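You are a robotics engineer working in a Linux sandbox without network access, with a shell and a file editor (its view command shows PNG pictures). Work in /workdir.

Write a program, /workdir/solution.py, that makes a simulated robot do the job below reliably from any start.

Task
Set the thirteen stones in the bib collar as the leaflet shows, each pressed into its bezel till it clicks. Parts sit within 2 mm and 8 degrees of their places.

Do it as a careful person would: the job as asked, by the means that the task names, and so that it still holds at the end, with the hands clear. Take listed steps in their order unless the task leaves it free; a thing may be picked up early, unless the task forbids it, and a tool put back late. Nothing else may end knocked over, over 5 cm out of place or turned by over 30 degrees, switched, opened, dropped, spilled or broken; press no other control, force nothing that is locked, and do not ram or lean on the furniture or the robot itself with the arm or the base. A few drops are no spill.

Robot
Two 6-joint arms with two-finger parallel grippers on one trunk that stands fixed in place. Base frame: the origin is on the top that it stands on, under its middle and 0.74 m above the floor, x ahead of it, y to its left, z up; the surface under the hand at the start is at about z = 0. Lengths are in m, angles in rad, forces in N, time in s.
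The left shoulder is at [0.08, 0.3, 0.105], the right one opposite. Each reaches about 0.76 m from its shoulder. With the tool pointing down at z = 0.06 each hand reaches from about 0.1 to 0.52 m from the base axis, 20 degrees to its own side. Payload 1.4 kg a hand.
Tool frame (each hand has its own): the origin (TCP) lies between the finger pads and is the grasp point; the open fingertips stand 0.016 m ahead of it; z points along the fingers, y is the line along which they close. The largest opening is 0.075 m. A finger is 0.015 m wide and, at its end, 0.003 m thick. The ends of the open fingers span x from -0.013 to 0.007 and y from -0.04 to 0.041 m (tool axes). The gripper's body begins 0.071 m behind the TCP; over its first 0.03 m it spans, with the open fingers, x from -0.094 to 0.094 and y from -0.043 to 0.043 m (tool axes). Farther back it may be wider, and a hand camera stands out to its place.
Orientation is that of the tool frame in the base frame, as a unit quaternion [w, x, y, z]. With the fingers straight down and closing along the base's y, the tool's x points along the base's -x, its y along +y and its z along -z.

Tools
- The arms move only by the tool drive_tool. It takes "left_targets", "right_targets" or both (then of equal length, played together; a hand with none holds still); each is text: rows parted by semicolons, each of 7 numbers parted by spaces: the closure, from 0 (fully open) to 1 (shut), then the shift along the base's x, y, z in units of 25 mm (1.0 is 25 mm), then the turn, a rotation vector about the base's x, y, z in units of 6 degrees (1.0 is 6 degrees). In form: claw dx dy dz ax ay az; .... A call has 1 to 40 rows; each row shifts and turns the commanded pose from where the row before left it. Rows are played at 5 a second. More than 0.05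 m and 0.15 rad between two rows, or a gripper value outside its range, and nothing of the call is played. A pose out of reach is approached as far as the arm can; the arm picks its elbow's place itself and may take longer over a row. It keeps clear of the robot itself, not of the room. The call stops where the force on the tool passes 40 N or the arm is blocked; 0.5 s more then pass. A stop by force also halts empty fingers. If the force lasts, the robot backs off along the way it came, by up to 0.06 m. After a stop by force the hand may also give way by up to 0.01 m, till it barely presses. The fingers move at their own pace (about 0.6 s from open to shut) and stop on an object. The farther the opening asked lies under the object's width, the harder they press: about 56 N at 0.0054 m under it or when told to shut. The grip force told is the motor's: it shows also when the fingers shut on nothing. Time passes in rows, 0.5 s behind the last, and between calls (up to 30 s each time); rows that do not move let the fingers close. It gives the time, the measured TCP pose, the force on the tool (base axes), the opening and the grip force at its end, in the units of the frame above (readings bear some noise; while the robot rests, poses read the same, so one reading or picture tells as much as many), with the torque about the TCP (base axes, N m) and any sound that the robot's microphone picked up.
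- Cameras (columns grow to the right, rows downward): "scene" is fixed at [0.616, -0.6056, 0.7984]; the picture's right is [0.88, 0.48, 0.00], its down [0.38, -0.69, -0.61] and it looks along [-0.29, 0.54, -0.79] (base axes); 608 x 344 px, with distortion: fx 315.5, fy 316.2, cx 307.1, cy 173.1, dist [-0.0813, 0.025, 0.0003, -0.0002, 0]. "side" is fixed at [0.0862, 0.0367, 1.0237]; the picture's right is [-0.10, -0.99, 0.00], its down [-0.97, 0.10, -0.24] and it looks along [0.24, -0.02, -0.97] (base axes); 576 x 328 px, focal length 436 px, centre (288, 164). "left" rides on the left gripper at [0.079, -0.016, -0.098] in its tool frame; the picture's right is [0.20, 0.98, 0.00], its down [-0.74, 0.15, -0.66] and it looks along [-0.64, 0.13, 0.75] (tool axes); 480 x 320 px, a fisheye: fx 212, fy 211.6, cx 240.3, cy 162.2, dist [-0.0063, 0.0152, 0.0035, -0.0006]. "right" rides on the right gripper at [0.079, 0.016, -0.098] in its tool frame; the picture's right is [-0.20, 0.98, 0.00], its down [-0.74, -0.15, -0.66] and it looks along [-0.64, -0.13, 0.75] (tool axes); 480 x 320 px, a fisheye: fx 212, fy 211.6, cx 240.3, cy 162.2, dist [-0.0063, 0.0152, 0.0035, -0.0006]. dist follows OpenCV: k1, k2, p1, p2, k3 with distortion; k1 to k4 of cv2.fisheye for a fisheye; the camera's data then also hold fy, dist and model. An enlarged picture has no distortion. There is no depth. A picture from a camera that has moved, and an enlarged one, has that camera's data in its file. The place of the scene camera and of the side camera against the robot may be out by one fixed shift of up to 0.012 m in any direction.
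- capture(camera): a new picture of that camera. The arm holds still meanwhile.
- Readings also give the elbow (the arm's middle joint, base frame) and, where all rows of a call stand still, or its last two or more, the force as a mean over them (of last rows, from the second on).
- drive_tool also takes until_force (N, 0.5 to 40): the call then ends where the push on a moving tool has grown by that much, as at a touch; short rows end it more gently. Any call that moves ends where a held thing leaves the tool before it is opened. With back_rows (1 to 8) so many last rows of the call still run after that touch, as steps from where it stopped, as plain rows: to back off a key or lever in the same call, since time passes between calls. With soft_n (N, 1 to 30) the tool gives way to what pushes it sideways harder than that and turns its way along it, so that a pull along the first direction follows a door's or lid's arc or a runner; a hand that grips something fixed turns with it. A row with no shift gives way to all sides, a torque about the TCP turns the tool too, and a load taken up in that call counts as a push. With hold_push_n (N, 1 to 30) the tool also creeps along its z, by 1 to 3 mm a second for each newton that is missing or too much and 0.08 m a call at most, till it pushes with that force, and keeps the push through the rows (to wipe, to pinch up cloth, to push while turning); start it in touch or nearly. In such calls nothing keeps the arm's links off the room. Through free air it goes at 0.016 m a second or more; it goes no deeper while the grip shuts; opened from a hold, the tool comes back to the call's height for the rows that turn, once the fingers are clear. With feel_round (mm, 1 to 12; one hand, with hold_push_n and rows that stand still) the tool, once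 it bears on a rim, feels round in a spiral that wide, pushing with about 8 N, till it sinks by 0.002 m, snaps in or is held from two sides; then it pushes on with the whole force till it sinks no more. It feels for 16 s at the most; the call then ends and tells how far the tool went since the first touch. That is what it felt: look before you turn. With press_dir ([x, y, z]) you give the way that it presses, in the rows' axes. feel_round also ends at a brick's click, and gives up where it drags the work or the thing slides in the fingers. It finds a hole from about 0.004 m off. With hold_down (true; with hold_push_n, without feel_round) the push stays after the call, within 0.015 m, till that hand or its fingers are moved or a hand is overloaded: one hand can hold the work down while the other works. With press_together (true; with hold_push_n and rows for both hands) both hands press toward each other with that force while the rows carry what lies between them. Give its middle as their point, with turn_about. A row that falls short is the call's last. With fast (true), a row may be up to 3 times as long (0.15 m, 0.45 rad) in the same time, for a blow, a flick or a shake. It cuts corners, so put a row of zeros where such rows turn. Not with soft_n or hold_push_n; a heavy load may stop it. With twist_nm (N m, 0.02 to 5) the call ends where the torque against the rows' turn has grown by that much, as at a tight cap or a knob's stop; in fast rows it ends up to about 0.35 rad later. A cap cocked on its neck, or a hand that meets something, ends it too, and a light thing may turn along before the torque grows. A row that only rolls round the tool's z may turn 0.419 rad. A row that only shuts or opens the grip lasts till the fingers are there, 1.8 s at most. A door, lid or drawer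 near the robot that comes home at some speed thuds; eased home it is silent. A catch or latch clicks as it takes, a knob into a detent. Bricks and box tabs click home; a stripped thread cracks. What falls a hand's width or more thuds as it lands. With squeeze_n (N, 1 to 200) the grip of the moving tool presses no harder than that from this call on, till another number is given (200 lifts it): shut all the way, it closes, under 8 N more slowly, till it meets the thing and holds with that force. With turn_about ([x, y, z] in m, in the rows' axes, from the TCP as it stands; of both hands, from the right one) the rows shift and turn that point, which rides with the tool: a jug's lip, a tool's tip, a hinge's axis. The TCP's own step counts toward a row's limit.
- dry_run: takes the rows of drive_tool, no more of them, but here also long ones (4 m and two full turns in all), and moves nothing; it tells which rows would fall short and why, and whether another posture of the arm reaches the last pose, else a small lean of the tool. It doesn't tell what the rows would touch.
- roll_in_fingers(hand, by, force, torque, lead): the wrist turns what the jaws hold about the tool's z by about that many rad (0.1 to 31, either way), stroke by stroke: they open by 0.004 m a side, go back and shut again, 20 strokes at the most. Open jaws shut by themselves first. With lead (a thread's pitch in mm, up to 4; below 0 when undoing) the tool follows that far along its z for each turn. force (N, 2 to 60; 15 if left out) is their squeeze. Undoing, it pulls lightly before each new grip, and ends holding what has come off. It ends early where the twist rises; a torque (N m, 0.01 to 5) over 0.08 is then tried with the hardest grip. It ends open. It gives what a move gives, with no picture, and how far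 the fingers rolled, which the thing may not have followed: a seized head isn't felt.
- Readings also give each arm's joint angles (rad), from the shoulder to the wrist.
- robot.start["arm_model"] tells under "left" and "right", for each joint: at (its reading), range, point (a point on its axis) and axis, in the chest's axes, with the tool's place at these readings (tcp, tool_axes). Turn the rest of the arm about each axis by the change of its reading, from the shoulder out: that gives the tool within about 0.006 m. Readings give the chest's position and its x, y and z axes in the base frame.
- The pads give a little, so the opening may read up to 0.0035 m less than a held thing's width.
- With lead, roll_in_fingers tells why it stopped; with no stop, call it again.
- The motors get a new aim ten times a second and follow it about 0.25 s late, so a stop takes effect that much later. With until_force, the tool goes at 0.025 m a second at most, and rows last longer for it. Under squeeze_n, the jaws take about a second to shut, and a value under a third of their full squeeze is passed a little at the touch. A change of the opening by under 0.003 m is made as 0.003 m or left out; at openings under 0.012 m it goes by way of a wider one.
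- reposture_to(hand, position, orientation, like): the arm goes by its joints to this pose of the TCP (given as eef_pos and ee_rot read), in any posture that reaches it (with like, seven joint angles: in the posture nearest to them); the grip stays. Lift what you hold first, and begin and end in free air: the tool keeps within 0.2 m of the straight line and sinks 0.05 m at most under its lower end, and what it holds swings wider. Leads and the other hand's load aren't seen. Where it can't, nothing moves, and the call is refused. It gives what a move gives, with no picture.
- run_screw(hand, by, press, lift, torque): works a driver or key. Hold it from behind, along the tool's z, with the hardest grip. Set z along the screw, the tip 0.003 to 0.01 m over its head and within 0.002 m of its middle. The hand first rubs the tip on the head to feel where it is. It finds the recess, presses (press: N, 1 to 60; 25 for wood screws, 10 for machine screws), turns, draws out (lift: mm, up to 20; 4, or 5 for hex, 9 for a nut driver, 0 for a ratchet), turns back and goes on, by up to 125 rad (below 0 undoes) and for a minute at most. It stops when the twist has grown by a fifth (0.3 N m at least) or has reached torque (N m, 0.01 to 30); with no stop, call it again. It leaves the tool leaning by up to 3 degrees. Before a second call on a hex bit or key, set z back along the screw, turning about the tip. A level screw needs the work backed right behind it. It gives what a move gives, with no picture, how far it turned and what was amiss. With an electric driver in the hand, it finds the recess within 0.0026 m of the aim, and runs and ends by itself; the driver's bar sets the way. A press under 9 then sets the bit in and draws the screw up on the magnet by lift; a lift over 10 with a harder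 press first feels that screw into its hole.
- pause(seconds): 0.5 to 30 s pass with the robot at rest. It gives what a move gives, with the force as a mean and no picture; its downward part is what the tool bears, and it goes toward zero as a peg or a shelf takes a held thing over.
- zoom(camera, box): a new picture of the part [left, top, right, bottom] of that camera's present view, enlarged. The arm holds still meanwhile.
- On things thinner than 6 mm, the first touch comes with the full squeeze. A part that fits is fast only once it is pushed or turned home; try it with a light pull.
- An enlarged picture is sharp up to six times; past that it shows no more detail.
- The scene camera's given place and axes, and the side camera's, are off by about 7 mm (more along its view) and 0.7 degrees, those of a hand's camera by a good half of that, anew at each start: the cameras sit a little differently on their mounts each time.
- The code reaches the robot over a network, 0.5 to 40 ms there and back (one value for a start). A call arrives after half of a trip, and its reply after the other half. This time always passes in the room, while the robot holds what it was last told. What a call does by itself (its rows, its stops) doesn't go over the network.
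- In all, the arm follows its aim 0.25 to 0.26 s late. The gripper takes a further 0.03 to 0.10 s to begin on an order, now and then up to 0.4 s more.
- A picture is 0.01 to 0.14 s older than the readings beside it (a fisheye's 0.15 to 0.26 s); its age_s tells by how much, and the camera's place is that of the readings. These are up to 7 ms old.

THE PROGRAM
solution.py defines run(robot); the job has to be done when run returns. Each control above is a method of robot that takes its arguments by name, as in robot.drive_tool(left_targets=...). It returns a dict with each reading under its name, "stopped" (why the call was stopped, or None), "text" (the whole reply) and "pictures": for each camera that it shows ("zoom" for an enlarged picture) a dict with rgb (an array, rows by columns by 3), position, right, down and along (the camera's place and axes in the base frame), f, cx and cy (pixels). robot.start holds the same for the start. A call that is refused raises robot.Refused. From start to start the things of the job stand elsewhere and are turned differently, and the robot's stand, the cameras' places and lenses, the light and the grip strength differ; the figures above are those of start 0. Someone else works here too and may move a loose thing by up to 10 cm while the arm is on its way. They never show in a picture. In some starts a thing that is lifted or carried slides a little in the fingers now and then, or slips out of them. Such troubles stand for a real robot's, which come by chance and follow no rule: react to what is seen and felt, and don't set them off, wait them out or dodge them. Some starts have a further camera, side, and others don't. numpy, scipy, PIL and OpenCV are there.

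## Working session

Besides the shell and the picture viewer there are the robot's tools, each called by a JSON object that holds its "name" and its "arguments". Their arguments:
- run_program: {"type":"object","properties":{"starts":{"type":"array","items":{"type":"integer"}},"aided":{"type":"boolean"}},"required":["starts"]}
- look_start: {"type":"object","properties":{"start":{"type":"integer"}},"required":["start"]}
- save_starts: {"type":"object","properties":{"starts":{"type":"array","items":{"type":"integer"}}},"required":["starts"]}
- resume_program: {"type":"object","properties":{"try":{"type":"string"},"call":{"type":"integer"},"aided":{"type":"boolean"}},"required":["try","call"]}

Start 0 reads:
clock: 0.0
left_eef_pos: [0.3959, 0.2959, 0.1154]
left_ee_rot: [-0.011, 0.0, 1.0, -0.003]
left_force: [-0.9, 0.1, -0.1]
left_moment: [-0.06, 0.01, 0.01]
left_width: 0.075
left_grip_force: 0.0
left_joint angles: [0.009, 0.442, 0.0, 1.325, 1.395, 1.566, 0.009]
left_elbow: [0.1929, 0.299, 0.3439]
right_eef_pos: [0.3967, -0.2964, 0.1213]
right_ee_rot: [-0.016, 0.002, 1.0, 0.003]
right_force: [0.8, 0.1, 0.6]
right_moment: [-0.02, -0.01, 0.01]
right_width: 0.075
right_grip_force: 0.0
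right_joint angles: [0.007, 0.457, 0.0, 1.281, 1.435, 1.566, 0.01]
right_elbow: [0.197, -0.2991, 0.342]
chest position: [0.0, -0.0, 0.1051]
chest axes: [[1.0, 0.0, 0.0], [0.0, 1.0, 0.0], [0.0, 0.0, 1.0]]
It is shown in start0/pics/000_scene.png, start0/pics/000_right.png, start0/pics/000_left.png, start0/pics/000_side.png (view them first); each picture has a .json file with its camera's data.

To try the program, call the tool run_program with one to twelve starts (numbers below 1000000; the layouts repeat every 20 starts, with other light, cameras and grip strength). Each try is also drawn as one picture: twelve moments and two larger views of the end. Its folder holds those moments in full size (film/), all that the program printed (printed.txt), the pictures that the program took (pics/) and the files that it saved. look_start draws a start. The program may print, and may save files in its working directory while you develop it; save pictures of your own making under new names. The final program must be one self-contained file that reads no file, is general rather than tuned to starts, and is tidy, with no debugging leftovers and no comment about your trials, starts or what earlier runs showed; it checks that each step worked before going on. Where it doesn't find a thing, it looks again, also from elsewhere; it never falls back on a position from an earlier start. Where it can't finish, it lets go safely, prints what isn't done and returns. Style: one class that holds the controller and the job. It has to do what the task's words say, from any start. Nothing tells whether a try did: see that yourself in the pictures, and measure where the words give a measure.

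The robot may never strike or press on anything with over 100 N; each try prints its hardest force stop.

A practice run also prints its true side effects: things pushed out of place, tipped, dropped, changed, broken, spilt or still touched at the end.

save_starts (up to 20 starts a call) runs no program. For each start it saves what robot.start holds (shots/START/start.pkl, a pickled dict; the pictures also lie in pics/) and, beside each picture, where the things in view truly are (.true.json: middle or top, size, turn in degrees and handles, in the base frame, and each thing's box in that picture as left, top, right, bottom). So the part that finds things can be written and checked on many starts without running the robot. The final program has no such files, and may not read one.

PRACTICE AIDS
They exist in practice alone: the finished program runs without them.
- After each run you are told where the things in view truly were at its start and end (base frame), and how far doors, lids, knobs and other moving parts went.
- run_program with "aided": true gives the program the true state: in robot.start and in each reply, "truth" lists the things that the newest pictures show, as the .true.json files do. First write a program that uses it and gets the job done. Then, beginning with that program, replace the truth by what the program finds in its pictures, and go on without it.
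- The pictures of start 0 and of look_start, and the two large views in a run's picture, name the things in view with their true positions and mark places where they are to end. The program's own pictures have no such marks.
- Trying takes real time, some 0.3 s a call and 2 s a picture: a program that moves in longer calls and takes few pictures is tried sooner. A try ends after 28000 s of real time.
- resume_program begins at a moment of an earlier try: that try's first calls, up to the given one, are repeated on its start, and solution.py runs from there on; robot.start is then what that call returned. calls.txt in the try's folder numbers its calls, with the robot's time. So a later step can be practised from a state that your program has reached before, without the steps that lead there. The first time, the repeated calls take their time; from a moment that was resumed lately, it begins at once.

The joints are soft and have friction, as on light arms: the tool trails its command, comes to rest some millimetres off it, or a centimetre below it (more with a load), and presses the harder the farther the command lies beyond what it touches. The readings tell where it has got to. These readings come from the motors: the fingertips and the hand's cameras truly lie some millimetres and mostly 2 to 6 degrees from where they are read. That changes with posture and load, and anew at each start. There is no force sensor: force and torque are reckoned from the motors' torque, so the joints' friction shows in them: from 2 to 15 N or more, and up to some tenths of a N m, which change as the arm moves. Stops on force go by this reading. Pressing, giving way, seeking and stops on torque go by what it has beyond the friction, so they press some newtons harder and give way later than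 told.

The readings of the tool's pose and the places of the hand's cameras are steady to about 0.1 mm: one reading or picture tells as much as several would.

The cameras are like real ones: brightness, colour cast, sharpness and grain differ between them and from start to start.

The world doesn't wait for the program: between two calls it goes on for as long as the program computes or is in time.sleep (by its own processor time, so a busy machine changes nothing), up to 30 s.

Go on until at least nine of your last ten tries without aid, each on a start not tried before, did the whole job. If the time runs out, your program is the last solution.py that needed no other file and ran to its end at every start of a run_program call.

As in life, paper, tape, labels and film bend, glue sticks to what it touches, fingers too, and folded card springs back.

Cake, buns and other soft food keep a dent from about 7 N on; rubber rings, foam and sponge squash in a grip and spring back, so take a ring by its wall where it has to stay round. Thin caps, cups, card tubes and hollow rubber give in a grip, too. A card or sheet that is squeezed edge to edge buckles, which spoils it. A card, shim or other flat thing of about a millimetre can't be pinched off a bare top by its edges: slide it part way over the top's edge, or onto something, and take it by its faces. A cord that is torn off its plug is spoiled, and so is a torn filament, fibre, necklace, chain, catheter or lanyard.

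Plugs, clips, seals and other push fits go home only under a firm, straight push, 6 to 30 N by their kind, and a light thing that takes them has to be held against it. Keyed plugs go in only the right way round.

```bash
cd /workdir; ls -laR . | head -60; cat start0/pics/*.json; nproc; free -g; python3 -c "import cv2, scipy, numpy; print(cv2.__version__, scipy.__version__, numpy.__version__)"
```

```text
.:
total 16
drwxr-xr-x  4 agent agent 4096 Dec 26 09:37 .
drwxr-xr-x 22 root  root  4096 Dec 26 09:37 ..
drwxr-xr-x  2 agent agent 4096 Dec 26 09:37 pics
drwxr-xr-x  3 agent agent 4096 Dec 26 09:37 start0

./pics:
total 8
drwxr-xr-x 2 agent agent 4096 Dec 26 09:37 .
drwxr-xr-x 4 agent agent 4096 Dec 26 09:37 ..

./start0:
total 12
drwxr-xr-x 3 agent agent 4096 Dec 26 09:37 .
drwxr-xr-x 4 agent agent 4096 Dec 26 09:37 ..
drwxr-xr-x 2 agent agent 4096 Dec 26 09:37 pics

./start0/pics:
total 1192
drwxr-xr-x 2 agent agent   4096 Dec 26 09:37 .
drwxr-xr-x 3 agent agent   4096 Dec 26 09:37 ..
-rw-r--r-- 1 agent agent    275 Jan  1  1970 000_left.json
-rw-r--r-- 1 agent agent 261788 Jan  1  1970 000_left.png
-rw-r--r-- 1 agent agent    278 Jan  1  1970 000_right.json
-rw-r--r-- 1 agent agent 242297 Jan  1  1970 000_right.png
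-rw-r--r-- 1 agent agent    275 Jan  1  1970 000_scene.json
-rw-r--r-- 1 agent agent 367935 Jan  1  1970 000_scene.png
-rw-r--r-- 1 agent agent    199 Jan  1  1970 000_side.json
-rw-r--r-- 1 agent agent 319362 Jan  1  1970 000_side.png
{"position": [0.3182, 0.2817, 0.2154], "right": [-0.2032, 0.9791, -0.0008], "down": [0.7509, 0.1564, 0.6417], "along": [0.6284, 0.1298, -0.767], "f": 212.0, "cx": 240.3, "cy": 162.2, "fy": 211.6, "dist": [-0.0063, 0.0152, 0.0035, -0.0006], "model": "fisheye", "age_s": 0.238}{"position": [0.3206, -0.2798, 0.2218], "right": [0.2064, 0.9785, -0.0002], "down": [0.7571, -0.1595, 0.6335], "along": [0.6198, -0.1309, -0.7737], "f": 212.0, "cx": 240.3, "cy": 162.2, "fy": 211.6, "dist": [-0.0063, 0.0152, 0.0035, -0.0006], "model": "fisheye", "age_s": 0.188}{"position": [0.616, -0.6056, 0.7984], "right": [0.8768, 0.4808, 0.0], "down": [0.3804, -0.6936, -0.6117], "along": [-0.2941, 0.5364, -0.7911], "f": 315.5, "cx": 307.1, "cy": 173.1, "fy": 316.2, "dist": [-0.0813, 0.025, 0.0003, -0.0002, 0], "model": "radial", "age_s": 0.029}{"position": [0.0862, 0.0367, 1.0237], "right": [-0.1025, -0.9947, 0.0], "down": [-0.9656, 0.0995, -0.2401], "along": [0.2389, -0.0246, -0.9707], "f": 435.6, "cx": 288.0, "cy": 164.0, "age_s": 0.047}2
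               total        used        free      shared  buff/cache   available
Mem:               3           0           3           0           0           3
Swap:              0           0           0
4.12.0 1.16.1 2.3.5
```

View /workdir/start0/pics/000_scene.png

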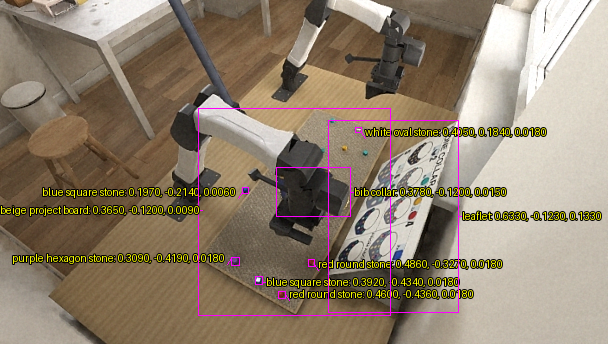

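View /workdir/start0/pics/000_side.png

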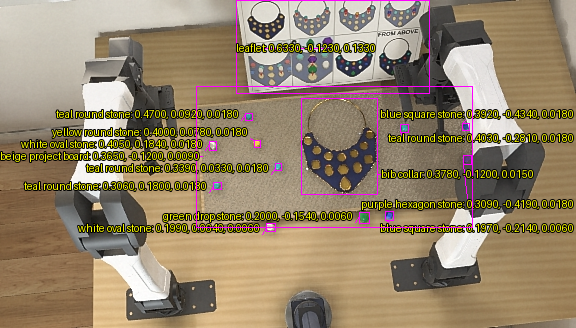

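View /workdir/start0/pics/000_left.png

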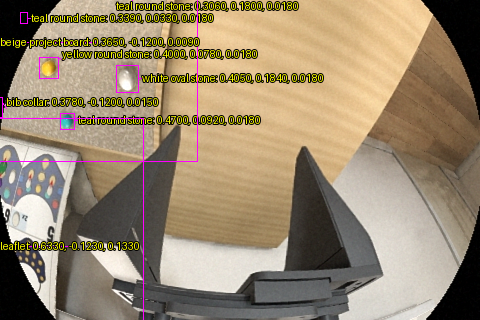

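View /workdir/start0/pics/000_right.png

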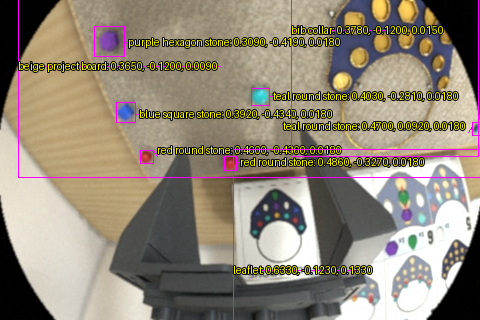

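{"name": "save_starts", "arguments": {"starts": [0,1,2,3,4,5,6,7,8,9,10,11,12,13,14,15,16,17,18,19]}}

```text
shots/0: start.pkl, pics/000_scene.true.json, pics/000_right.true.json, pics/000_left.true.json, pics/000_side.true.json
shots/1: start.pkl, pics/000_scene.true.json, pics/000_right.true.json, pics/000_left.true.json, pics/000_side.true.json
shots/2: start.pkl, pics/000_scene.true.json, pics/000_right.true.json, pics/000_left.true.json, pics/000_side.true.json
shots/3: start.pkl, pics/000_scene.true.json, pics/000_right.true.json, pics/000_left.true.json, pics/000_side.true.json
shots/4: start.pkl, pics/000_scene.true.json, pics/000_right.true.json, pics/000_left.true.json, pics/000_side.true.json
shots/5: start.pkl, pics/000_scene.true.json, pics/000_right.true.json, pics/000_left.true.json, pics/000_side.true.json
shots/6: start.pkl, pics/000_scene.true.json, pics/000_right.true.json, pics/000_left.true.json, pics/000_side.true.json
shots/7: start.pkl, pics/000_scene.true.json, pics/000_right.true.json, pics/000_left.true.json, pics/000_side.true.json
shots/8: start.pkl, pics/000_scene.true.json, pics/000_right.true.json, pics/000_left.true.json, pics/000_side.true.json
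shots/9: start.pkl, pics/000_scene.true.json, pics/000_right.true.json, pics/000_left.true.json, pics/000_side.true.json
shots/10: start.pkl, pics/000_scene.true.json, pics/000_right.true.json, pics/000_left.true.json, pics/000_side.true.json
shots/11: start.pkl, pics/000_scene.true.json, pics/000_right.true.json, pics/000_left.true.json, pics/000_side.true.json
shots/12: start.pkl, pics/000_scene.true.json, pics/000_right.true.json, pics/000_left.true.json, pics/000_side.true.json
shots/13: start.pkl, pics/000_scene.true.json, pics/000_right.true.json, pics/000_left.true.json, pics/000_side.true.json
shots/14: start.pkl, pics/000_scene.true.json, pics/000_right.true.json, pics/000_left.true.json, pics/000_side.true.json
shots/15: start.pkl, pics/000_scene.true.json, pics/000_right.true.json, pics/000_left.true.json, pics/000_side.true.json
shots/16: start.pkl, pics/000_scene.true.json, pics/000_right.true.json, pics/000_left.true.json, pics/000_side.true.json
shots/17: start.pkl, pics/000_scene.true.json, pics/000_right.true.json, pics/000_left.true.json, pics/000_side.true.json
shots/18: start.pkl, pics/000_scene.true.json, pics/000_right.true.json, pics/000_left.true.json, pics/000_side.true.json
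shots/19: start.pkl, pics/000_scene.true.json, pics/000_right.true.json, pics/000_left.true.json, pics/000_side.true.json
```

{"name": "look_start", "arguments": {"start": 1}}

```text
clock: 0.0
left_eef_pos: [0.3968, 0.2955, 0.115]
left_ee_rot: [-0.008, 0.0, 1.0, -0.004]
left_force: [-0.1, -1.1, -0.2]
left_moment: [-0.01, 0.03, -0.02]
left_width: 0.0749
left_grip_force: 0.0
left_joint angles: [0.009, 0.44, 0.0, 1.328, 1.389, 1.562, 0.007]
left_elbow: [0.1922, 0.2992, 0.3441]
right_eef_pos: [0.3972, -0.2959, 0.1206]
right_ee_rot: [-0.015, 0.001, 1.0, 0.003]
right_force: [-0.2, -0.1, -0.2]
right_moment: [-0.01, 0.0, 0.01]
right_width: 0.0749
right_grip_force: 0.1
right_joint angles: [0.007, 0.459, 0.0, 1.281, 1.431, 1.566, 0.01]
right_elbow: [0.197, -0.299, 0.3417]
chest position: [-0.0, -0.0001, 0.1049]
chest axes: [[1.0, 0.0, 0.0], [0.0, 1.0, 0.0], [0.0, 0.0, 1.0]]
pictures: runs/002_start1/pics/000_scene.png, runs/002_start1/pics/000_right.png, runs/002_start1/pics/000_left.png, runs/002_start1/pics/000_side.png
```

```bash
cd /workdir; cat shots/0/pics/000_side.true.json; echo; python3 -c "
import pickle
d=pickle.load(open('shots/0/start.pkl','rb'))
for k,v in d.items():
    if k=='pictures':
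        for c,p in v.items(): print(c,{a:(b.shape if a=='rgb' else b) for a,b in p.items()})
    else: print(k,repr(v))
"; ls shots/*/pics | head -30
```

```text
{"time_s": 0.0, "things": [{"name": "teal round stone", "centre": [0.339, 0.033, 0.018], "size": [0.016, 0.016, 0.012], "yaw": 84.0, "tilt": 0, "foot_top_z": [0.012, 0.024], "box": [275, 163, 281, 170]}, {"name": "teal round stone", "centre": [0.47, 0.092, 0.018], "size": [0.016, 0.016, 0.012], "yaw": -165.0, "tilt": 0, "foot_top_z": [0.012, 0.024], "box": [245, 113, 252, 120]}, {"name": "teal round stone", "centre": [0.403, -0.281, 0.018], "size": [0.016, 0.016, 0.012], "yaw": -62.0, "tilt": 0, "foot_top_z": [0.012, 0.024], "box": [400, 124, 408, 132]}, {"name": "teal round stone", "centre": [0.306, 0.18, 0.018], "size": [0.016, 0.016, 0.012], "yaw": 71.0, "tilt": 0, "foot_top_z": [0.012, 0.024], "box": [213, 182, 221, 189]}, {"name": "red round stone", "centre": [0.46, -0.436, 0.018], "size": [0.016, 0.016, 0.012], "yaw": 40.0, "tilt": 0, "foot_top_z": [0.012, 0.024]}, {"name": "red round stone", "centre": [0.486, -0.327, 0.018], "size": [0.016, 0.016, 0.012], "yaw": 35.0, "tilt": 0, "foot_top_z": [0.012, 0.024]}, {"name": "yellow round stone", "centre": [0.4, 0.078, 0.018], "size": [0.016, 0.016, 0.012], "yaw": -85.0, "tilt": 0, "foot_top_z": [0.012, 0.024], "box": [254, 140, 260, 147]}, {"name": "purple hexagon stone", "centre": [0.309, -0.419, 0.018], "size": [0.022, 0.019, 0.012], "yaw": -68.0, "tilt": 0, "foot_top_z": [0.012, 0.024], "box": [463, 155, 471, 164]}, {"name": "green drop stone", "centre": [0.2, -0.154, 0.006], "size": [0.021, 0.028, 0.012], "yaw": -64.0, "tilt": 0, "foot_top_z": [0.0, 0.012], "box": [359, 212, 369, 223]}, {"name": "white oval stone", "centre": [0.405, 0.184, 0.018], "size":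 [0.016, 0.023, 0.012], "yaw": 110.0, "tilt": 0, "foot_top_z": [0.012, 0.024], "box": [209, 141, 216, 150]}, {"name": "white oval stone", "centre": [0.199, 0.064, 0.006], "size": [0.016, 0.023, 0.012], "yaw": 153.0, "tilt": 0, "foot_top_z": [0.0, 0.012], "box": [266, 223, 275, 231]}, {"name": "blue square stone", "centre": [0.392, -0.434, 0.018], "size": [0.016, 0.016, 0.012], "yaw": -70.0, "tilt": 0, "foot_top_z": [0.012, 0.024], "box": [462, 123, 469, 130]}, {"name": "blue square stone", "centre": [0.197, -0.214, 0.006], "size": [0.016, 0.016, 0.012], "yaw": 62.0, "tilt": 0, "foot_top_z": [0.0, 0.012], "box": [385, 211, 393, 220]}, {"name": "beige project board", "centre": [0.365, -0.12, 0.009], "size": [0.68, 0.3, 0.017], "yaw": -90.0, "tilt": 0, "foot_top_z": [0.0, 0.017], "box": [196, 86, 472, 227]}, {"name": "bib collar", "centre": [0.378, -0.12, 0.015], "size": [0.182, 0.241, 0.008], "yaw": -90.0, "tilt": 0, "foot_top_z": [0.012, 0.019], "box": [301, 98, 377, 194]}, {"name": "leaflet", "centre": [0.633, -0.123, 0.133], "size": [0.42, 0.193, 0.265], "yaw": -90.0, "tilt": 0, "foot_top_z": [0.0, 0.265], "box": [236, 0, 429, 93]}]}
stopped None
text 'clock: 0.0\nleft_eef_pos: [0.3959, 0.2959, 0.1154]\nleft_ee_rot: [-0.011, 0.0, 1.0, -0.003]\nleft_force: [-0.9, 0.1, -0.1]\nleft_moment: [-0.06, 0.01, 0.01]\nleft_width: 0.075\nleft_grip_force: 0.0\nleft_joint angles: [0.009, 0.442, 0.0, 1.325, 1.395, 1.566, 0.009]\nleft_elbow: [0.1929, 0.299, 0.3439]\nright_eef_pos: [0.3967, -0.2964, 0.1213]\nright_ee_rot: [-0.016, 0.002, 1.0, 0.003]\nright_force: [0.8, 0.1, 0.6]\nright_moment: [-0.02, -0.01, 0.01]\nright_width: 0.075\nright_grip_force: 0.0\nright_joint angles: [0.007, 0.457, 0.0, 1.281, 1.435, 1.566, 0.01]\nright_elbow: [0.197, -0.2991, 0.342]\nchest position: [0.0, -0.0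, 0.1051]\nchest axes: [[1.0, 0.0, 0.0], [0.0, 1.0, 0.0], [0.0, 0.0, 1.0]]'
clock 0.0
left_eef_pos [0.3959, 0.2959, 0.1154]
left_ee_rot [-0.011, 0.0, 1.0, -0.003]
left_force [-0.9, 0.1, -0.1]
left_moment [-0.06, 0.01, 0.01]
left_width 0.075
left_grip_force 0.0
left_joint angles [0.009, 0.442, 0.0, 1.325, 1.395, 1.566, 0.009]
left_elbow [0.1929, 0.299, 0.3439]
right_eef_pos [0.3967, -0.2964, 0.1213]
right_ee_rot [-0.016, 0.002, 1.0, 0.003]
right_force [0.8, 0.1, 0.6]
right_moment [-0.02, -0.01, 0.01]
right_width 0.075
right_grip_force 0.0
right_joint angles [0.007, 0.457, 0.0, 1.281, 1.435, 1.566, 0.01]
right_elbow [0.197, -0.2991, 0.342]
chest position [0.0, -0.0, 0.1051]
chest axes [[1.0, 0.0, 0.0], [0.0, 1.0, 0.0], [0.0, 0.0, 1.0]]
scene {'position': array([ 0.616 , -0.6056,  0.7984]), 'right': array([0.8768, 0.4808, 0.    ]), 'down': array([ 0.3804, -0.6936, -0.6117]), 'along': array([-0.2941,  0.5364, -0.7911]), 'f': 315.5, 'cx': 307.1, 'cy': 173.1, 'fy': 316.2, 'dist': array([-0.0813,  0.025 ,  0.0003, -0.0002,  0.    ]), 'model': 'radial', 'age_s': 0.029, 'rgb': (344, 608, 3)}
right {'position': array([ 0.3206, -0.2798,  0.2218]), 'right': array([ 2.064e-01,  9.785e-01, -2.000e-04]), 'down': array([ 0.7571, -0.1595,  0.6335]), 'along': array([ 0.6198, -0.1309, -0.7737]), 'f': 212.0, 'cx': 240.3, 'cy': 162.2, 'fy': 211.6, 'dist': array([-0.0063,  0.0152,  0.0035, -0.0006]), 'model': 'fisheye', 'age_s': 0.188, 'rgb': (320, 480, 3)}
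left {'position': array([0.3182, 0.2817, 0.2154]), 'right': array([-2.032e-01,  9.791e-01, -8.000e-04]), 'down': array([0.7509, 0.1564, 0.6417]), 'along': array([ 0.6284,  0.1298, -0.767 ]), 'f': 212.0, 'cx': 240.3, 'cy': 162.2, 'fy': 211.6, 'dist': array([-0.0063,  0.0152,  0.0035, -0.0006]), 'model': 'fisheye', 'age_s': 0.238, 'rgb': (320, 480, 3)}
side {'position': array([0.0862, 0.0367, 1.0237]), 'right': array([-0.1025, -0.9947,  0.    ]), 'down': array([-0.9656,  0.0995, -0.2401]), 'along': array([ 0.2389, -0.0246, -0.9707]), 'f': 435.6, 'cx': 288.0, 'cy': 164.0, 'age_s': 0.047, 'rgb': (328, 576, 3)}
arm_model {'left': {'at': [0.00855, 0.44174, 0.0, 1.3254, 1.39522, 1.56504, 0.0089], 'range': [[-2.58309, 3.01942], [-1.53589, 2.05949], [0.0, 0.0], [0.03491, 3.05433], [-1.53589, 1.53589], [0.03491, 3.10669], [-2.05949, 2.05949]], 'point': [[0.06, 0.3, -0.0409], [0.08, 0.2998, 0.0], [0.08, 0.2998, 0.0], [0.1929, 0.2988, 0.2387], [0.4449, 0.2967, 0.2497], [0.4828, 0.2964, 0.1749], [0.4426, 0.2965, 0.1405]], 'axis': [[0.0, 0.0, -1.0], [0.0085, 1.0, 0.0], [0.0, 0.0, 0.0], [0.0085, 1.0, 0.0], [0.0085, 1.0, 0.0], [0.9997, -0.0085, -0.0208], [0.0209, 0.0056, 0.9998]], 'slides': [False, False, False, False, False, False, False], 'tcp': [0.3959, 0.2958, 0.0104], 'tool_axes': [[-0.9998, -0.0005, 0.0209], [-0.0006, 1.0, -0.0056], [-0.0209, -0.0056, -0.9998]]}, 'right': {'at': [0.00698, 0.45763, 0.0, 1.2816, 1.43379, 1.56521, 0.01047], 'range': [[-2.58309, 3.01942], [-1.53589, 2.05949], [0.0, 0.0], [0.03491, 3.05433], [-1.53589, 1.53589], [0.03491, 3.10669], [-2.05949, 2.05949]], 'point': [[0.06, -0.3, -0.0409], [0.08, -0.2998, 0.0], [0.08, -0.2998, 0.0], [0.1966, -0.299, 0.2369], [0.4482, -0.2973, 0.2549], [0.4854, -0.297, 0.1797], [0.4448, -0.2971, 0.1457]], 'axis': [[0.0, 0.0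, 1.0], [-0.0069, 1.0, 0.0], [0.0, 0.0, 0.0], [-0.0069, 1.0, 0.0], [-0.0069, 1.0, 0.0], [-0.9995, -0.0069, 0.0315], [-0.0316, 0.0053, -0.9995]], 'slides': [False, False, False, False, False, False, False], 'tcp': [0.3967, -0.2963, 0.0161], 'tool_axes': [[-0.9995, 0.0036, 0.0316], [0.0037, 1.0, 0.0052], [-0.0316, 0.0053, -0.9995]]}}
shots/0/pics:
000_left.json
000_left.png
000_left.true.json
000_right.json
000_right.png
000_right.true.json
000_scene.json
000_scene.png
000_scene.true.json
000_side.json
000_side.png
000_side.true.json

shots/1/pics:
000_left.json
000_left.png
000_left.true.json
000_right.json
000_right.png
000_right.true.json
000_scene.json
000_scene.png
000_scene.true.json
000_side.json
000_side.png
000_side.true.json

shots/10/pics:
000_left.json
```

View /workdir/runs/002_start1/pics/000_side.png

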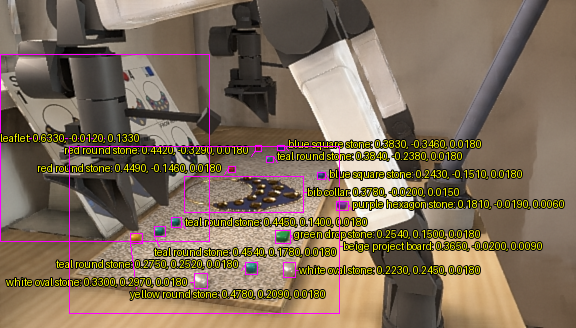

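```bash
cd /workdir; mkdir -p tmp; cat > tmp/sheet.py <<'E'
import pickle, numpy as np, cv2, json, glob
for cam in ['scene','side']:
    ims=[]
    for s in range(20):
        d=pickle.load(open(f'shots/{s}/start.pkl','rb'))
        p=d['pictures'].get(cam)
        im=np.zeros((344,608,3),np.uint8)
        if p is not None:
            r=p['rgb']; r=cv2.resize(r,(608,344)); im=r.copy()
            print(s,cam,p['rgb'].shape,p['position'],p['along'],p['f'],p.get('dist'))
        cv2.putText(im,str(s),(5,25),0,1,(255,0,0),2)
        ims.append(im)
    for h in range(2):
        x=ims[h*10:h*10+10]+[np.zeros_like(ims[0])]*2
        sh=np.vstack([np.hstack(x[i*3:i*3+3]) for i in range(4)])
        cv2.imwrite(f'tmp/sheet_{cam}{h}.png',sh[...,::-1])
for s in range(20):
    d=pickle.load(open(f'shots/{s}/start.pkl','rb'))
    for c in ['left','right']:
        p=d['pictures'][c]; print(s,c,p['rgb'].shape,p['position'],p['along'],p['f'],p['cx'],p['cy'],p.get('dist'),p.get('model'))
E
python3 tmp/sheet.py
```

```text
0 scene (344, 608, 3) [ 0.616  -0.6056  0.7984] [-0.2941  0.5364 -0.7911] 315.5 [-0.0813  0.025   0.0003 -0.0002  0.    ]
1 scene (344, 608, 3) [ 0.0088 -0.0171  0.9652] [ 0.3591  0.0796 -0.9299] 431.4 [-0.0813  0.025   0.0003 -0.0002  0.    ]
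2 scene (344, 608, 3) [-0.2179 -0.4571  0.7178] [ 0.5014  0.5582 -0.6611] 410.1 [-0.0813  0.025   0.0003 -0.0002  0.    ]
3 scene (344, 608, 3) [-0.2553 -0.5847  0.609 ] [ 0.6387  0.5357 -0.5524] 431.4 [-0.0813  0.025   0.0003 -0.0002  0.    ]
4 scene (344, 608, 3) [-0.1427  0.0522  0.8883] [ 0.5411 -0.0439 -0.8398] 428.2 [-0.0813  0.025   0.0003 -0.0002  0.    ]
5 scene (344, 608, 3) [ 0.0703 -0.004   0.9935] [ 0.284   0.0641 -0.9567] 431.4 [-0.0813  0.025   0.0003 -0.0002  0.    ]
6 scene (344, 608, 3) [ 0.0512 -0.0878  1.0226] [ 0.268   0.1119 -0.9569] 413.3 [-0.0813  0.025   0.0003 -0.0002  0.    ]
7 scene (344, 608, 3) [-0.1094 -0.41    0.7976] [ 0.434   0.5208 -0.7352] 422.5 [-0.0813  0.025   0.0003 -0.0002  0.    ]
8 scene (344, 608, 3) [-0.161  -0.6041  0.664 ] [ 0.4958  0.5886 -0.6385] 370.2 [-0.0813  0.025   0.0003 -0.0002  0.    ]
9 scene (344, 608, 3) [ 0.0526 -0.0748  0.98  ] [ 0.3011  0.1042 -0.9479] 431.4 [-0.0813  0.025   0.0003 -0.0002  0.    ]
10 scene (344, 608, 3) [ 0.1229 -0.0037  0.9828] [ 0.2151  0.0644 -0.9745] 431.4 [-0.0813  0.025   0.0003 -0.0002  0.    ]
11 scene (344, 608, 3) [-0.0907 -0.4808  0.8524] [ 0.4323  0.4908 -0.7564] 408.8 [-0.0813  0.025   0.0003 -0.0002  0.    ]
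12 scene (344, 608, 3) [-0.0578  0.6018  0.6123] [ 0.4564 -0.6661 -0.59  ] 431.4 [-0.0813  0.025   0.0003 -0.0002  0.    ]
13 scene (344, 608, 3) [-0.2078 -0.5488  0.7347] [ 0.5265  0.5289 -0.6656] 407.7 [-0.0813  0.025   0.0003 -0.0002  0.    ]
14 scene (344, 608, 3) [-0.0722 -0.0339  0.9605] [ 0.3805  0.0963 -0.9198] 431.4 [-0.0813  0.025   0.0003 -0.0002  0.    ]
15 scene (344, 608, 3) [-0.2311 -0.5949  0.715 ] [ 0.5199  0.5989 -0.6091] 431.4 [-0.0813  0.025   0.0003 -0.0002  0.    ]
16 scene (344, 608, 3) [-0.1344  0.3859  0.8012] [ 0.5029 -0.4738 -0.723 ] 431.4 [-0.0813  0.025   0.0003 -0.0002  0.    ]
17 scene (344, 608, 3) [-0.1353 -0.5828  0.8013] [ 0.4789  0.5442 -0.6889] 431.4 [-0.0813  0.025   0.0003 -0.0002  0.    ]
18 scene (344, 608, 3) [0.4103 0.0945 1.0029] [-0.161 -0.153 -0.975] 431.4 [-0.0813  0.025   0.0003 -0.0002  0.    ]
19 scene (344, 608, 3) [-0.2874 -0.5344  0.6647] [ 0.563   0.5803 -0.5884] 431.4 [-0.0813  0.025   0.0003 -0.0002  0.    ]
0 side (328, 576, 3) [0.0862 0.0367 1.0237] [ 0.2389 -0.0246 -0.9707] 435.6 None
1 side (328, 576, 3) [0.0903 0.7644 0.3468] [ 0.2131 -0.9281 -0.3052] 450.6 None
2 side (328, 576, 3) [-0.0588  0.093   0.981 ] [ 0.3236 -0.0231 -0.9459] 442.5 None
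3 side (328, 576, 3) [-0.152   0.38    0.7469] [ 0.524  -0.4804 -0.7033] 450.6 None
4 side (328, 576, 3) [ 0.7966 -0.3011  0.888 ] [-0.4656  0.2357 -0.853 ] 349.9 None
5 side (328, 576, 3) [0.2076 0.7863 0.344 ] [ 0.0402 -0.9531 -0.3   ] 450.6 None
6 side (328, 576, 3) [0.2849 0.8291 0.3067] [-0.0812 -0.9574 -0.2771] 450.6 None
7 side (328, 576, 3) [-0.0509  0.7303  1.0544] [ 0.2907 -0.5695 -0.7688] 450.6 None
8 side (328, 576, 3) [ 0.0583 -0.0595  0.9932] [ 0.2841  0.0699 -0.9562] 450.6 None
9 side (328, 576, 3) [0.2438 0.7795 1.0545] [ 0.0154 -0.6274 -0.7786] 450.6 None
10 side (328, 576, 3) [-0.2057  0.8681  0.7735] [ 0.4362 -0.7125 -0.5496] 450.6 None
11 side (328, 576, 3) [0.1202 0.1744 1.0174] [ 0.2102 -0.1805 -0.9609] 423.1 None
12 side (328, 576, 3) [ 0.1325 -0.0636  0.9613] [ 0.2179  0.1807 -0.9591] 408.8 None
13 side (328, 576, 3) [0.0485 0.0108 1.0117] [ 0.2585 -0.0144 -0.9659] 430.1 None
14 side (328, 576, 3) [ 0.4639 -0.5338  0.7991] [-0.2228  0.5595 -0.7983] 322.8 None
15 side (328, 576, 3) [ 0.0997 -0.1193  1.055 ] [ 0.183   0.0895 -0.979 ] 441.7 None
16 side (328, 576, 3) [0.5501 0.4474 0.8   ] [-0.3002 -0.5487 -0.7803] 428.6 None
17 side (328, 576, 3) [0.0981 0.1638 1.0192] [ 0.2318 -0.2426 -0.942 ] 398.9 None
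18 side (328, 576, 3) [-1.544   1.7777  0.8574] [ 0.6964 -0.6706 -0.2555] 450.6 None
19 side (328, 576, 3) [-0.204   0.3737  0.7913] [ 0.5061 -0.3798 -0.7743] 406.7 None
0 left (320, 480, 3) [0.3182 0.2817 0.2154] [ 0.6284  0.1298 -0.767 ] 212.0 240.3 162.2 [-0.0063  0.0152  0.0035 -0.0006] fisheye
0 right (320, 480, 3) [ 0.3206 -0.2798  0.2218] [ 0.6198 -0.1309 -0.7737] 212.0 240.3 162.2 [-0.0063  0.0152  0.0035 -0.0006] fisheye
1 left (320, 480, 3) [0.3182 0.2815 0.2147] [ 0.6322  0.1273 -0.7644] 212.0 240.3 162.2 [-0.0063  0.0152  0.0035 -0.0006] fisheye
1 right (320, 480, 3) [ 0.3209 -0.2795  0.2212] [ 0.6209 -0.1297 -0.7731] 212.0 240.3 162.2 [-0.0063  0.0152  0.0035 -0.0006] fisheye
2 left (320, 480, 3) [0.3208 0.2809 0.2122] [ 0.6308  0.1312 -0.7648] 212.0 240.3 162.2 [-0.0063  0.0152  0.0035 -0.0006] fisheye
2 right (320, 480, 3) [ 0.3203 -0.2806  0.2212] [ 0.6214 -0.1274 -0.7731] 212.0 240.3 162.2 [-0.0063  0.0152  0.0035 -0.0006] fisheye
3 left (320, 480, 3) [0.3211 0.2813 0.2151] [ 0.6308  0.1299 -0.765 ] 212.0 240.3 162.2 [-0.0063  0.0152  0.0035 -0.0006] fisheye
3 right (320, 480, 3) [ 0.3224 -0.2793  0.221 ] [ 0.6233 -0.1312 -0.7709] 212.0 240.3 162.2 [-0.0063  0.0152  0.0035 -0.0006] fisheye
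4 left (320, 480, 3) [0.2285 0.2793 0.2194] [ 0.6352  0.1264 -0.762 ] 212.0 240.3 162.2 [-0.0063  0.0152  0.0035 -0.0006] fisheye
4 right (320, 480, 3) [ 0.3226 -0.2806  0.2203] [ 0.6212 -0.1318 -0.7725] 212.0 240.3 162.2 [-0.0063  0.0152  0.0035 -0.0006] fisheye
5 left (320, 480, 3) [0.319  0.2811 0.2105] [ 0.6335  0.1337 -0.762 ] 212.0 240.3 162.2 [-0.0063  0.0152  0.0035 -0.0006] fisheye
5 right (320, 480, 3) [ 0.319  -0.28    0.2243] [ 0.616  -0.1274 -0.7773] 212.0 240.3 162.2 [-0.0063  0.0152  0.0035 -0.0006] fisheye
6 left (320, 480, 3) [0.3193 0.2806 0.2131] [ 0.634   0.1305 -0.7622] 212.0 240.3 162.2 [-0.0063  0.0152  0.0035 -0.0006] fisheye
6 right (320, 480, 3) [ 0.3213 -0.2804  0.2204] [ 0.6233 -0.1295 -0.7711] 212.0 240.3 162.2 [-0.0063  0.0152  0.0035 -0.0006] fisheye
7 left (320, 480, 3) [0.321  0.2791 0.2149] [ 0.6283  0.1269 -0.7676] 212.0 240.3 162.2 [-0.0063  0.0152  0.0035 -0.0006] fisheye
7 right (320, 480, 3) [ 0.3218 -0.2806  0.2215] [ 0.6176 -0.1298 -0.7757] 212.0 240.3 162.2 [-0.0063  0.0152  0.0035 -0.0006] fisheye
8 left (320, 480, 3) [0.3185 0.2813 0.2145] [ 0.6298  0.132  -0.7655] 212.0 240.3 162.2 [-0.0063  0.0152  0.0035 -0.0006] fisheye
8 right (320, 480, 3) [ 0.321  -0.2802  0.2208] [ 0.6214 -0.1307 -0.7726] 212.0 240.3 162.2 [-0.0063  0.0152  0.0035 -0.0006] fisheye
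9 left (320, 480, 3) [0.3185 0.2797 0.215 ] [ 0.6324  0.1291 -0.7639] 212.0 240.3 162.2 [-0.0063  0.0152  0.0035 -0.0006] fisheye
9 right (320, 480, 3) [ 0.3212 -0.2809  0.2209] [ 0.6234 -0.131  -0.7709] 212.0 240.3 162.2 [-0.0063  0.0152  0.0035 -0.0006] fisheye
10 left (320, 480, 3) [0.3187 0.2804 0.2042] [ 0.6346  0.13   -0.7618] 212.0 240.3 162.2 [-0.0063  0.0152  0.0035 -0.0006] fisheye
10 right (320, 480, 3) [ 0.3213 -0.2802  0.227 ] [ 0.6308 -0.1287 -0.7652] 212.0 240.3 162.2 [-0.0063  0.0152  0.0035 -0.0006] fisheye
11 left (320, 480, 3) [0.3183 0.281  0.215 ] [ 0.6283  0.1303 -0.767 ] 212.0 240.3 162.2 [-0.0063  0.0152  0.0035 -0.0006] fisheye
11 right (320, 480, 3) [ 0.3209 -0.2801  0.2211] [ 0.6202 -0.128  -0.7739] 212.0 240.3 162.2 [-0.0063  0.0152  0.0035 -0.0006] fisheye
12 left (320, 480, 3) [0.3186 0.2788 0.2115] [ 0.6308  0.128  -0.7654] 212.0 240.3 162.2 [-0.0063  0.0152  0.0035 -0.0006] fisheye
12 right (320, 480, 3) [ 0.3211 -0.2809  0.2214] [ 0.6284 -0.1288 -0.7671] 212.0 240.3 162.2 [-0.0063  0.0152  0.0035 -0.0006] fisheye
13 left (320, 480, 3) [0.3186 0.2813 0.2154] [ 0.6268  0.1307 -0.7681] 212.0 240.3 162.2 [-0.0063  0.0152  0.0035 -0.0006] fisheye
13 right (320, 480, 3) [ 0.3213 -0.2797  0.2219] [ 0.6216 -0.1276 -0.7728] 212.0 240.3 162.2 [-0.0063  0.0152  0.0035 -0.0006] fisheye
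14 left (320, 480, 3) [0.3178 0.2794 0.2154] [ 0.6285  0.1314 -0.7666] 212.0 240.3 162.2 [-0.0063  0.0152  0.0035 -0.0006] fisheye
14 right (320, 480, 3) [ 0.321  -0.2807  0.2215] [ 0.6216 -0.1275 -0.7729] 212.0 240.3 162.2 [-0.0063  0.0152  0.0035 -0.0006] fisheye
15 left (320, 480, 3) [0.3181 0.282  0.214 ] [ 0.6239  0.1319 -0.7703] 212.0 240.3 162.2 [-0.0063  0.0152  0.0035 -0.0006] fisheye
15 right (320, 480, 3) [ 0.3213 -0.2794  0.2213] [ 0.62   -0.1284 -0.7741] 212.0 240.3 162.2 [-0.0063  0.0152  0.0035 -0.0006] fisheye
16 left (320, 480, 3) [0.3204 0.2782 0.2152] [ 0.6291  0.1283 -0.7666] 212.0 240.3 162.2 [-0.0063  0.0152  0.0035 -0.0006] fisheye
16 right (320, 480, 3) [ 0.3223 -0.2805  0.2206] [ 0.6212 -0.1292 -0.773 ] 212.0 240.3 162.2 [-0.0063  0.0152  0.0035 -0.0006] fisheye
17 left (320, 480, 3) [0.3192 0.2805 0.2037] [ 0.6321  0.1305 -0.7638] 212.0 240.3 162.2 [-0.0063  0.0152  0.0035 -0.0006] fisheye
17 right (320, 480, 3) [ 0.3218 -0.2801  0.2192] [ 0.6221 -0.1283 -0.7723] 212.0 240.3 162.2 [-0.0063  0.0152  0.0035 -0.0006] fisheye
18 left (320, 480, 3) [0.3207 0.2814 0.2092] [ 0.6317  0.1318 -0.7639] 212.0 240.3 162.2 [-0.0063  0.0152  0.0035 -0.0006] fisheye
18 right (320, 480, 3) [ 0.3216 -0.2797  0.2214] [ 0.6194 -0.1315 -0.774 ] 212.0 240.3 162.2 [-0.0063  0.0152  0.0035 -0.0006] fisheye
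19 left (320, 480, 3) [0.3171 0.2791 0.2156] [ 0.6224  0.13   -0.7718] 212.0 240.3 162.2 [-0.0063  0.0152  0.0035 -0.0006] fisheye
19 right (320, 480, 3) [ 0.3212 -0.2812  0.2212] [ 0.6205 -0.1292 -0.7735] 212.0 240.3 162.2 [-0.0063  0.0152  0.0035 -0.0006] fisheye
```

```bash
cd /workdir; cat > tmp/truth.py <<'E'
import json,glob,pickle
def things(s):
    out={}
    for f in glob.glob(f'/workdir/shots/{s}/pics/*.true.json'):
        for t in json.load(open(f))['things']:
            out[(t['name'],tuple(t['centre']))]=t
    return list(out.values())
if __name__=='__main__':
  for s in range(20):
    T=things(s)
    d=pickle.load(open(f'shots/{s}/start.pkl','rb'))
    print('---',s,len(T),d['left_eef_pos'],d['right_eef_pos'],d['chest position'],d['left_elbow'])
    for t in sorted(T,key=lambda t:t['name']):
        print('  ',t['name'],t['centre'],t['size'] if 'stone' not in t['name'] else '',t['yaw'],t['tilt'])
E
python3 tmp/truth.py | head -150
```

```text
--- 0 16 [0.3959, 0.2959, 0.1154] [0.3967, -0.2964, 0.1213] [0.0, -0.0, 0.1051] [0.1929, 0.299, 0.3439]
   beige project board [0.365, -0.12, 0.009] [0.68, 0.3, 0.017] -90.0 0
   bib collar [0.378, -0.12, 0.015] [0.182, 0.241, 0.008] -90.0 0
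   blue square stone [0.392, -0.434, 0.018]  -70.0 0
   blue square stone [0.197, -0.214, 0.006]  62.0 0
   green drop stone [0.2, -0.154, 0.006]  -64.0 0
   leaflet [0.633, -0.123, 0.133] [0.42, 0.193, 0.265] -90.0 0
   purple hexagon stone [0.309, -0.419, 0.018]  -68.0 0
   red round stone [0.46, -0.436, 0.018]  40.0 0
   red round stone [0.486, -0.327, 0.018]  35.0 0
   teal round stone [0.339, 0.033, 0.018]  84.0 0
   teal round stone [0.47, 0.092, 0.018]  -165.0 0
   teal round stone [0.403, -0.281, 0.018]  -62.0 0
   teal round stone [0.306, 0.18, 0.018]  71.0 0
   white oval stone [0.405, 0.184, 0.018]  110.0 0
   white oval stone [0.199, 0.064, 0.006]  153.0 0
   yellow round stone [0.4, 0.078, 0.018]  -85.0 0
--- 1 16 [0.3968, 0.2955, 0.115] [0.3972, -0.2959, 0.1206] [-0.0, -0.0001, 0.1049] [0.1922, 0.2992, 0.3441]
   beige project board [0.365, -0.02, 0.009] [0.68, 0.3, 0.017] -90.0 0
   bib collar [0.378, -0.02, 0.015] [0.182, 0.241, 0.008] -90.0 0
   blue square stone [0.383, -0.346, 0.018]  29.0 0
   blue square stone [0.243, -0.151, 0.018]  -14.0 0
   green drop stone [0.254, 0.15, 0.018]  148.0 0
   leaflet [0.633, -0.012, 0.133] [0.42, 0.193, 0.265] -91.0 0
   purple hexagon stone [0.181, -0.019, 0.006]  -40.0 180
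   red round stone [0.442, -0.329, 0.018]  125.0 0
   red round stone [0.449, -0.146, 0.018]  -74.0 0
   teal round stone [0.454, 0.178, 0.018]  83.0 0
   teal round stone [0.445, 0.14, 0.018]  40.0 0
   teal round stone [0.384, -0.238, 0.018]  33.0 0
   teal round stone [0.275, 0.252, 0.018]  -89.0 0
   white oval stone [0.33, 0.297, 0.018]  35.0 0
   white oval stone [0.223, 0.245, 0.018]  17.0 0
   yellow round stone [0.478, 0.209, 0.018]  -74.0 0
--- 2 16 [0.3972, 0.2965, 0.1154] [0.3969, -0.2962, 0.1207] [0.0001, 0.0, 0.105] [0.1931, 0.2991, 0.3439]
   beige project board [0.315, 0.03, 0.009] [0.68, 0.3, 0.017] -90.0 0
   bib collar [0.328, 0.03, 0.015] [0.182, 0.241, 0.008] -90.0 0
   blue square stone [0.337, -0.275, 0.018]  123.0 0
   blue square stone [0.299, -0.328, 0.006]  -12.0 180
   green drop stone [0.259, 0.369, 0.018]  16.0 0
   leaflet [0.573, 0.03, 0.133] [0.42, 0.193, 0.265] -90.0 0
   purple hexagon stone [0.231, -0.291, 0.018]  -176.0 0
   red round stone [0.388, -0.258, 0.018]  172.0 0
   red round stone [0.402, -0.185, 0.018]  -28.0 0
   teal round stone [0.404, 0.244, 0.018]  -89.0 0
   teal round stone [0.359, 0.143, 0.018]  -14.0 0
   teal round stone [0.354, -0.169, 0.018]  23.0 0
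   teal round stone [0.224, 0.2, 0.018]  131.0 0
   white oval stone [0.301, 0.39, 0.006]  -77.0 180
   white oval stone [0.18, 0.19, 0.018]  -43.0 0
   yellow round stone [0.398, 0.195, 0.018]  29.0 0
--- 3 16 [0.3972, 0.2958, 0.1153] [0.3981, -0.2961, 0.1208] [-0.0, 0.0, 0.1049] [0.193, 0.2991, 0.3439]
   beige project board [0.365, -0.12, 0.009] [0.68, 0.3, 0.017] -90.0 0
   bib collar [0.378, -0.12, 0.015] [0.182, 0.241, 0.008] -90.0 0
   blue square stone [0.421, -0.414, 0.018]  36.0 0
   blue square stone [0.202, -0.16, 0.01]  -89.0 90
   green drop stone [0.227, 0.159, 0.018]  45.0 0
   leaflet [0.623, -0.12, 0.133] [0.42, 0.193, 0.265] -90.0 0
   purple hexagon stone [0.308, -0.452, 0.018]  -169.0 0
   red round stone [0.352, -0.376, 0.018]  23.0 0
   red round stone [0.401, -0.326, 0.018]  124.0 0
   teal round stone [0.443, 0.066, 0.018]  156.0 0
   teal round stone [0.358, -0.266, 0.018]  92.0 0
   teal round stone [0.411, -0.253, 0.018]  -167.0 0
   teal round stone [0.287, 0.004, 0.018]  79.0 0
   white oval stone [0.391, 0.169, 0.018]  -117.0 0
   white oval stone [0.28, 0.159, 0.018]  115.0 0
   yellow round stone [0.381, 0.095, 0.018]  48.0 0
--- 4 16 [0.3057, 0.296, 0.1207] [0.398, -0.2961, 0.12] [0.0001, -0.0001, 0.1051] [0.1, 0.3001, 0.3681]
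   beige project board [0.414, -0.11, 0.009] [0.68, 0.3, 0.017] -45.0 0
   bib collar [0.423, -0.1, 0.015] [0.182, 0.241, 0.008] -45.0 0
   blue square stone [0.596, -0.284, 0.018]  -81.0 0
   blue square stone [0.315, -0.215, 0.018]  -1.0 0
   green drop stone [0.214, -0.066, 0.018]  102.0 0
   leaflet [0.593, 0.084, 0.133] [0.42, 0.193, 0.265] -45.0 0
   purple hexagon stone [0.506, -0.318, 0.018]  100.0 0
   red round stone [0.658, -0.195, 0.018]  117.0 0
   red round stone [0.59, -0.163, 0.018]  -103.0 0
   teal round stone [0.356, -0.003, 0.018]  40.0 0
   teal round stone [0.29, -0.021, 0.018]  -87.0 0
   teal round stone [0.395, 0.033, 0.018]  -50.0 0
   teal round stone [0.129, 0.023, 0.018]  129.0 0
   white oval stone [0.22, 0.155, 0.018]  73.0 0
   white oval stone [0.129, 0.085, 0.018]  116.0 0
   yellow round stone [0.397, 0.076, 0.018]  -142.0 0
--- 5 16 [0.3978, 0.2971, 0.1112] [0.3948, -0.2956, 0.123] [-0.0, -0.0001, 0.105] [0.1929, 0.2991, 0.3439]
   beige project board [0.365, -0.02, 0.009] [0.68, 0.3, 0.017] -90.0 0
   bib collar [0.378, -0.02, 0.015] [0.182, 0.241, 0.008] -90.0 0
   blue square stone [0.425, -0.284, 0.018]  177.0 0
   blue square stone [0.27, -0.188, 0.018]  32.0 0
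   green drop stone [0.23, 0.23, 0.018]  116.0 0
   leaflet [0.633, 0.001, 0.133] [0.42, 0.193, 0.265] -90.0 0
   purple hexagon stone [0.198, -0.056, 0.006]  -44.0 0
   red round stone [0.347, -0.35, 0.018]  -120.0 0
   red round stone [0.5, -0.14, 0.018]  -48.0 0
   teal round stone [0.382, 0.19, 0.018]  -158.0 0
   teal round stone [0.475, 0.2, 0.018]  126.0 0
   teal round stone [0.352, -0.168, 0.018]  -69.0 0
   teal round stone [0.29, 0.285, 0.018]  -159.0 0
   white oval stone [0.355, 0.282, 0.018]  -80.0 0
   white oval stone [0.184, 0.185, 0.006]  -116.0 0
   yellow round stone [0.345, 0.168, 0.018]  -11.0 0
--- 6 16 [0.3986, 0.2963, 0.1139] [0.3981, -0.2958, 0.1198] [-0.0001, -0.0001, 0.105] [0.193, 0.299, 0.3439]
   beige project board [0.365, -0.02, 0.009] [0.68, 0.3, 0.017] -90.0 0
   bib collar [0.378, -0.02, 0.015] [0.182, 0.241, 0.008] -90.0 0
   blue square stone [0.363, -0.382, 0.006]  -147.0 180
   blue square stone [0.194, -0.153, 0.006]  99.0 0
   green drop stone [0.312, 0.334, 0.006]  5.0 0
   leaflet [0.631, -0.061, 0.133] [0.42, 0.193, 0.265] -92.0 0
   purple hexagon stone [0.191, -0.192, 0.006]  39.0 180
   red round stone [0.428, -0.327, 0.018]  -8.0 0
   red round stone [0.429, -0.242, 0.018]  -158.0 0
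   teal round stone [0.326, 0.152, 0.018]  108.0 0
   teal round stone [0.452, 0.167, 0.018]  102.0 0
   teal round stone [0.455, -0.185, 0.018]  48.0 0
   teal round stone [0.195, 0.151, 0.006]  -75.0 0
   white oval stone [0.438, 0.259, 0.018]  127.0 0
   white oval stone [0.276, 0.102, 0.018]  99.0 0
   yellow round stone [0.437, 0.133, 0.018]  180.0 0
--- 7 16 [0.3964, 0.2953, 0.1151] [0.3965, -0.2962, 0.1207] [-0.0, -0.0001, 0.105] [0.1932, 0.2992, 0.3441]
   beige project board [0.365, -0.02, 0.009] [0.68, 0.3, 0.017] -90.0 0
   bib collar [0.378, -0.02, 0.015] [0.182, 0.241, 0.008] -90.0 0
   blue square stone [0.386, -0.32, 0.018]  113.0 0
   blue square stone [0.121, -0.056, 0.006]  -18.0 0
   green drop stone [0.236, 0.216, 0.018]  79.0 0
   leaflet [0.634, -0.028, 0.133] [0.42, 0.193, 0.265] -89.0 0
   purple hexagon stone [0.242, -0.231, 0.018]  147.0 0
   red round stone [0.445, -0.316, 0.018]  -91.0 0
   red round stone [0.45, 0.099, 0.018]  124.0 0
   teal round stone [0.467, 0.153, 0.018]  -27.0 0
   teal round stone [0.394, 0.195, 0.018]  -55.0 0
   teal round stone [0.435, -0.186, 0.018]  89.0 0
   teal round stone [0.268, 0.284, 0.018]  145.0 0
   white oval stone [0.337, 0.316, 0.018]  159.0 0
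   white oval stone [0.303, 0.235, 0.018]  109.0 0
   yellow round stone [0.334, 0.142, 0.018]  -94.0 0
--- 8 16 [0.3964, 0.2963, 0.1153] [0.3974, -0.2964, 0.1203] [0.0001, -0.0001, 0.105] [0.192, 0.2989, 0.3439]
   beige project board [0.365, -0.12, 0.009] [0.68, 0.3, 0.017] -90.0 0
   bib collar [0.378, -0.12, 0.015] [0.182, 0.241, 0.008] -90.0 0
   blue square stone [0.406, -0.403, 0.018]  14.0 0
   blue square stone [0.226, -0.199, 0.018]  -146.0 0
   green drop stone [0.217, 0.126, 0.018]  144.0 0
   leaflet [0.637, -0.116, 0.133] [0.42, 0.193, 0.265] -89.0 0
   purple hexagon stone [0.277, -0.452, 0.018]  175.0 0
   red round stone [0.352, -0.371, 0.018]  1.0 0
   red round stone [0.491, -0.295, 0.018]  -156.0 0
   teal round stone [0.393, 0.002, 0.018]  -59.0 0
   teal round stone [0.392, -0.261, 0.018]  -33.0 0
   teal round stone [0.421, -0.307, 0.018]  -51.0 0
   teal round stone [0.305, 0.154, 0.018]  94.0 0Exception ignored on flushing sys.stdout:
BrokenPipeError: [Errno 32] Broken pipe
```

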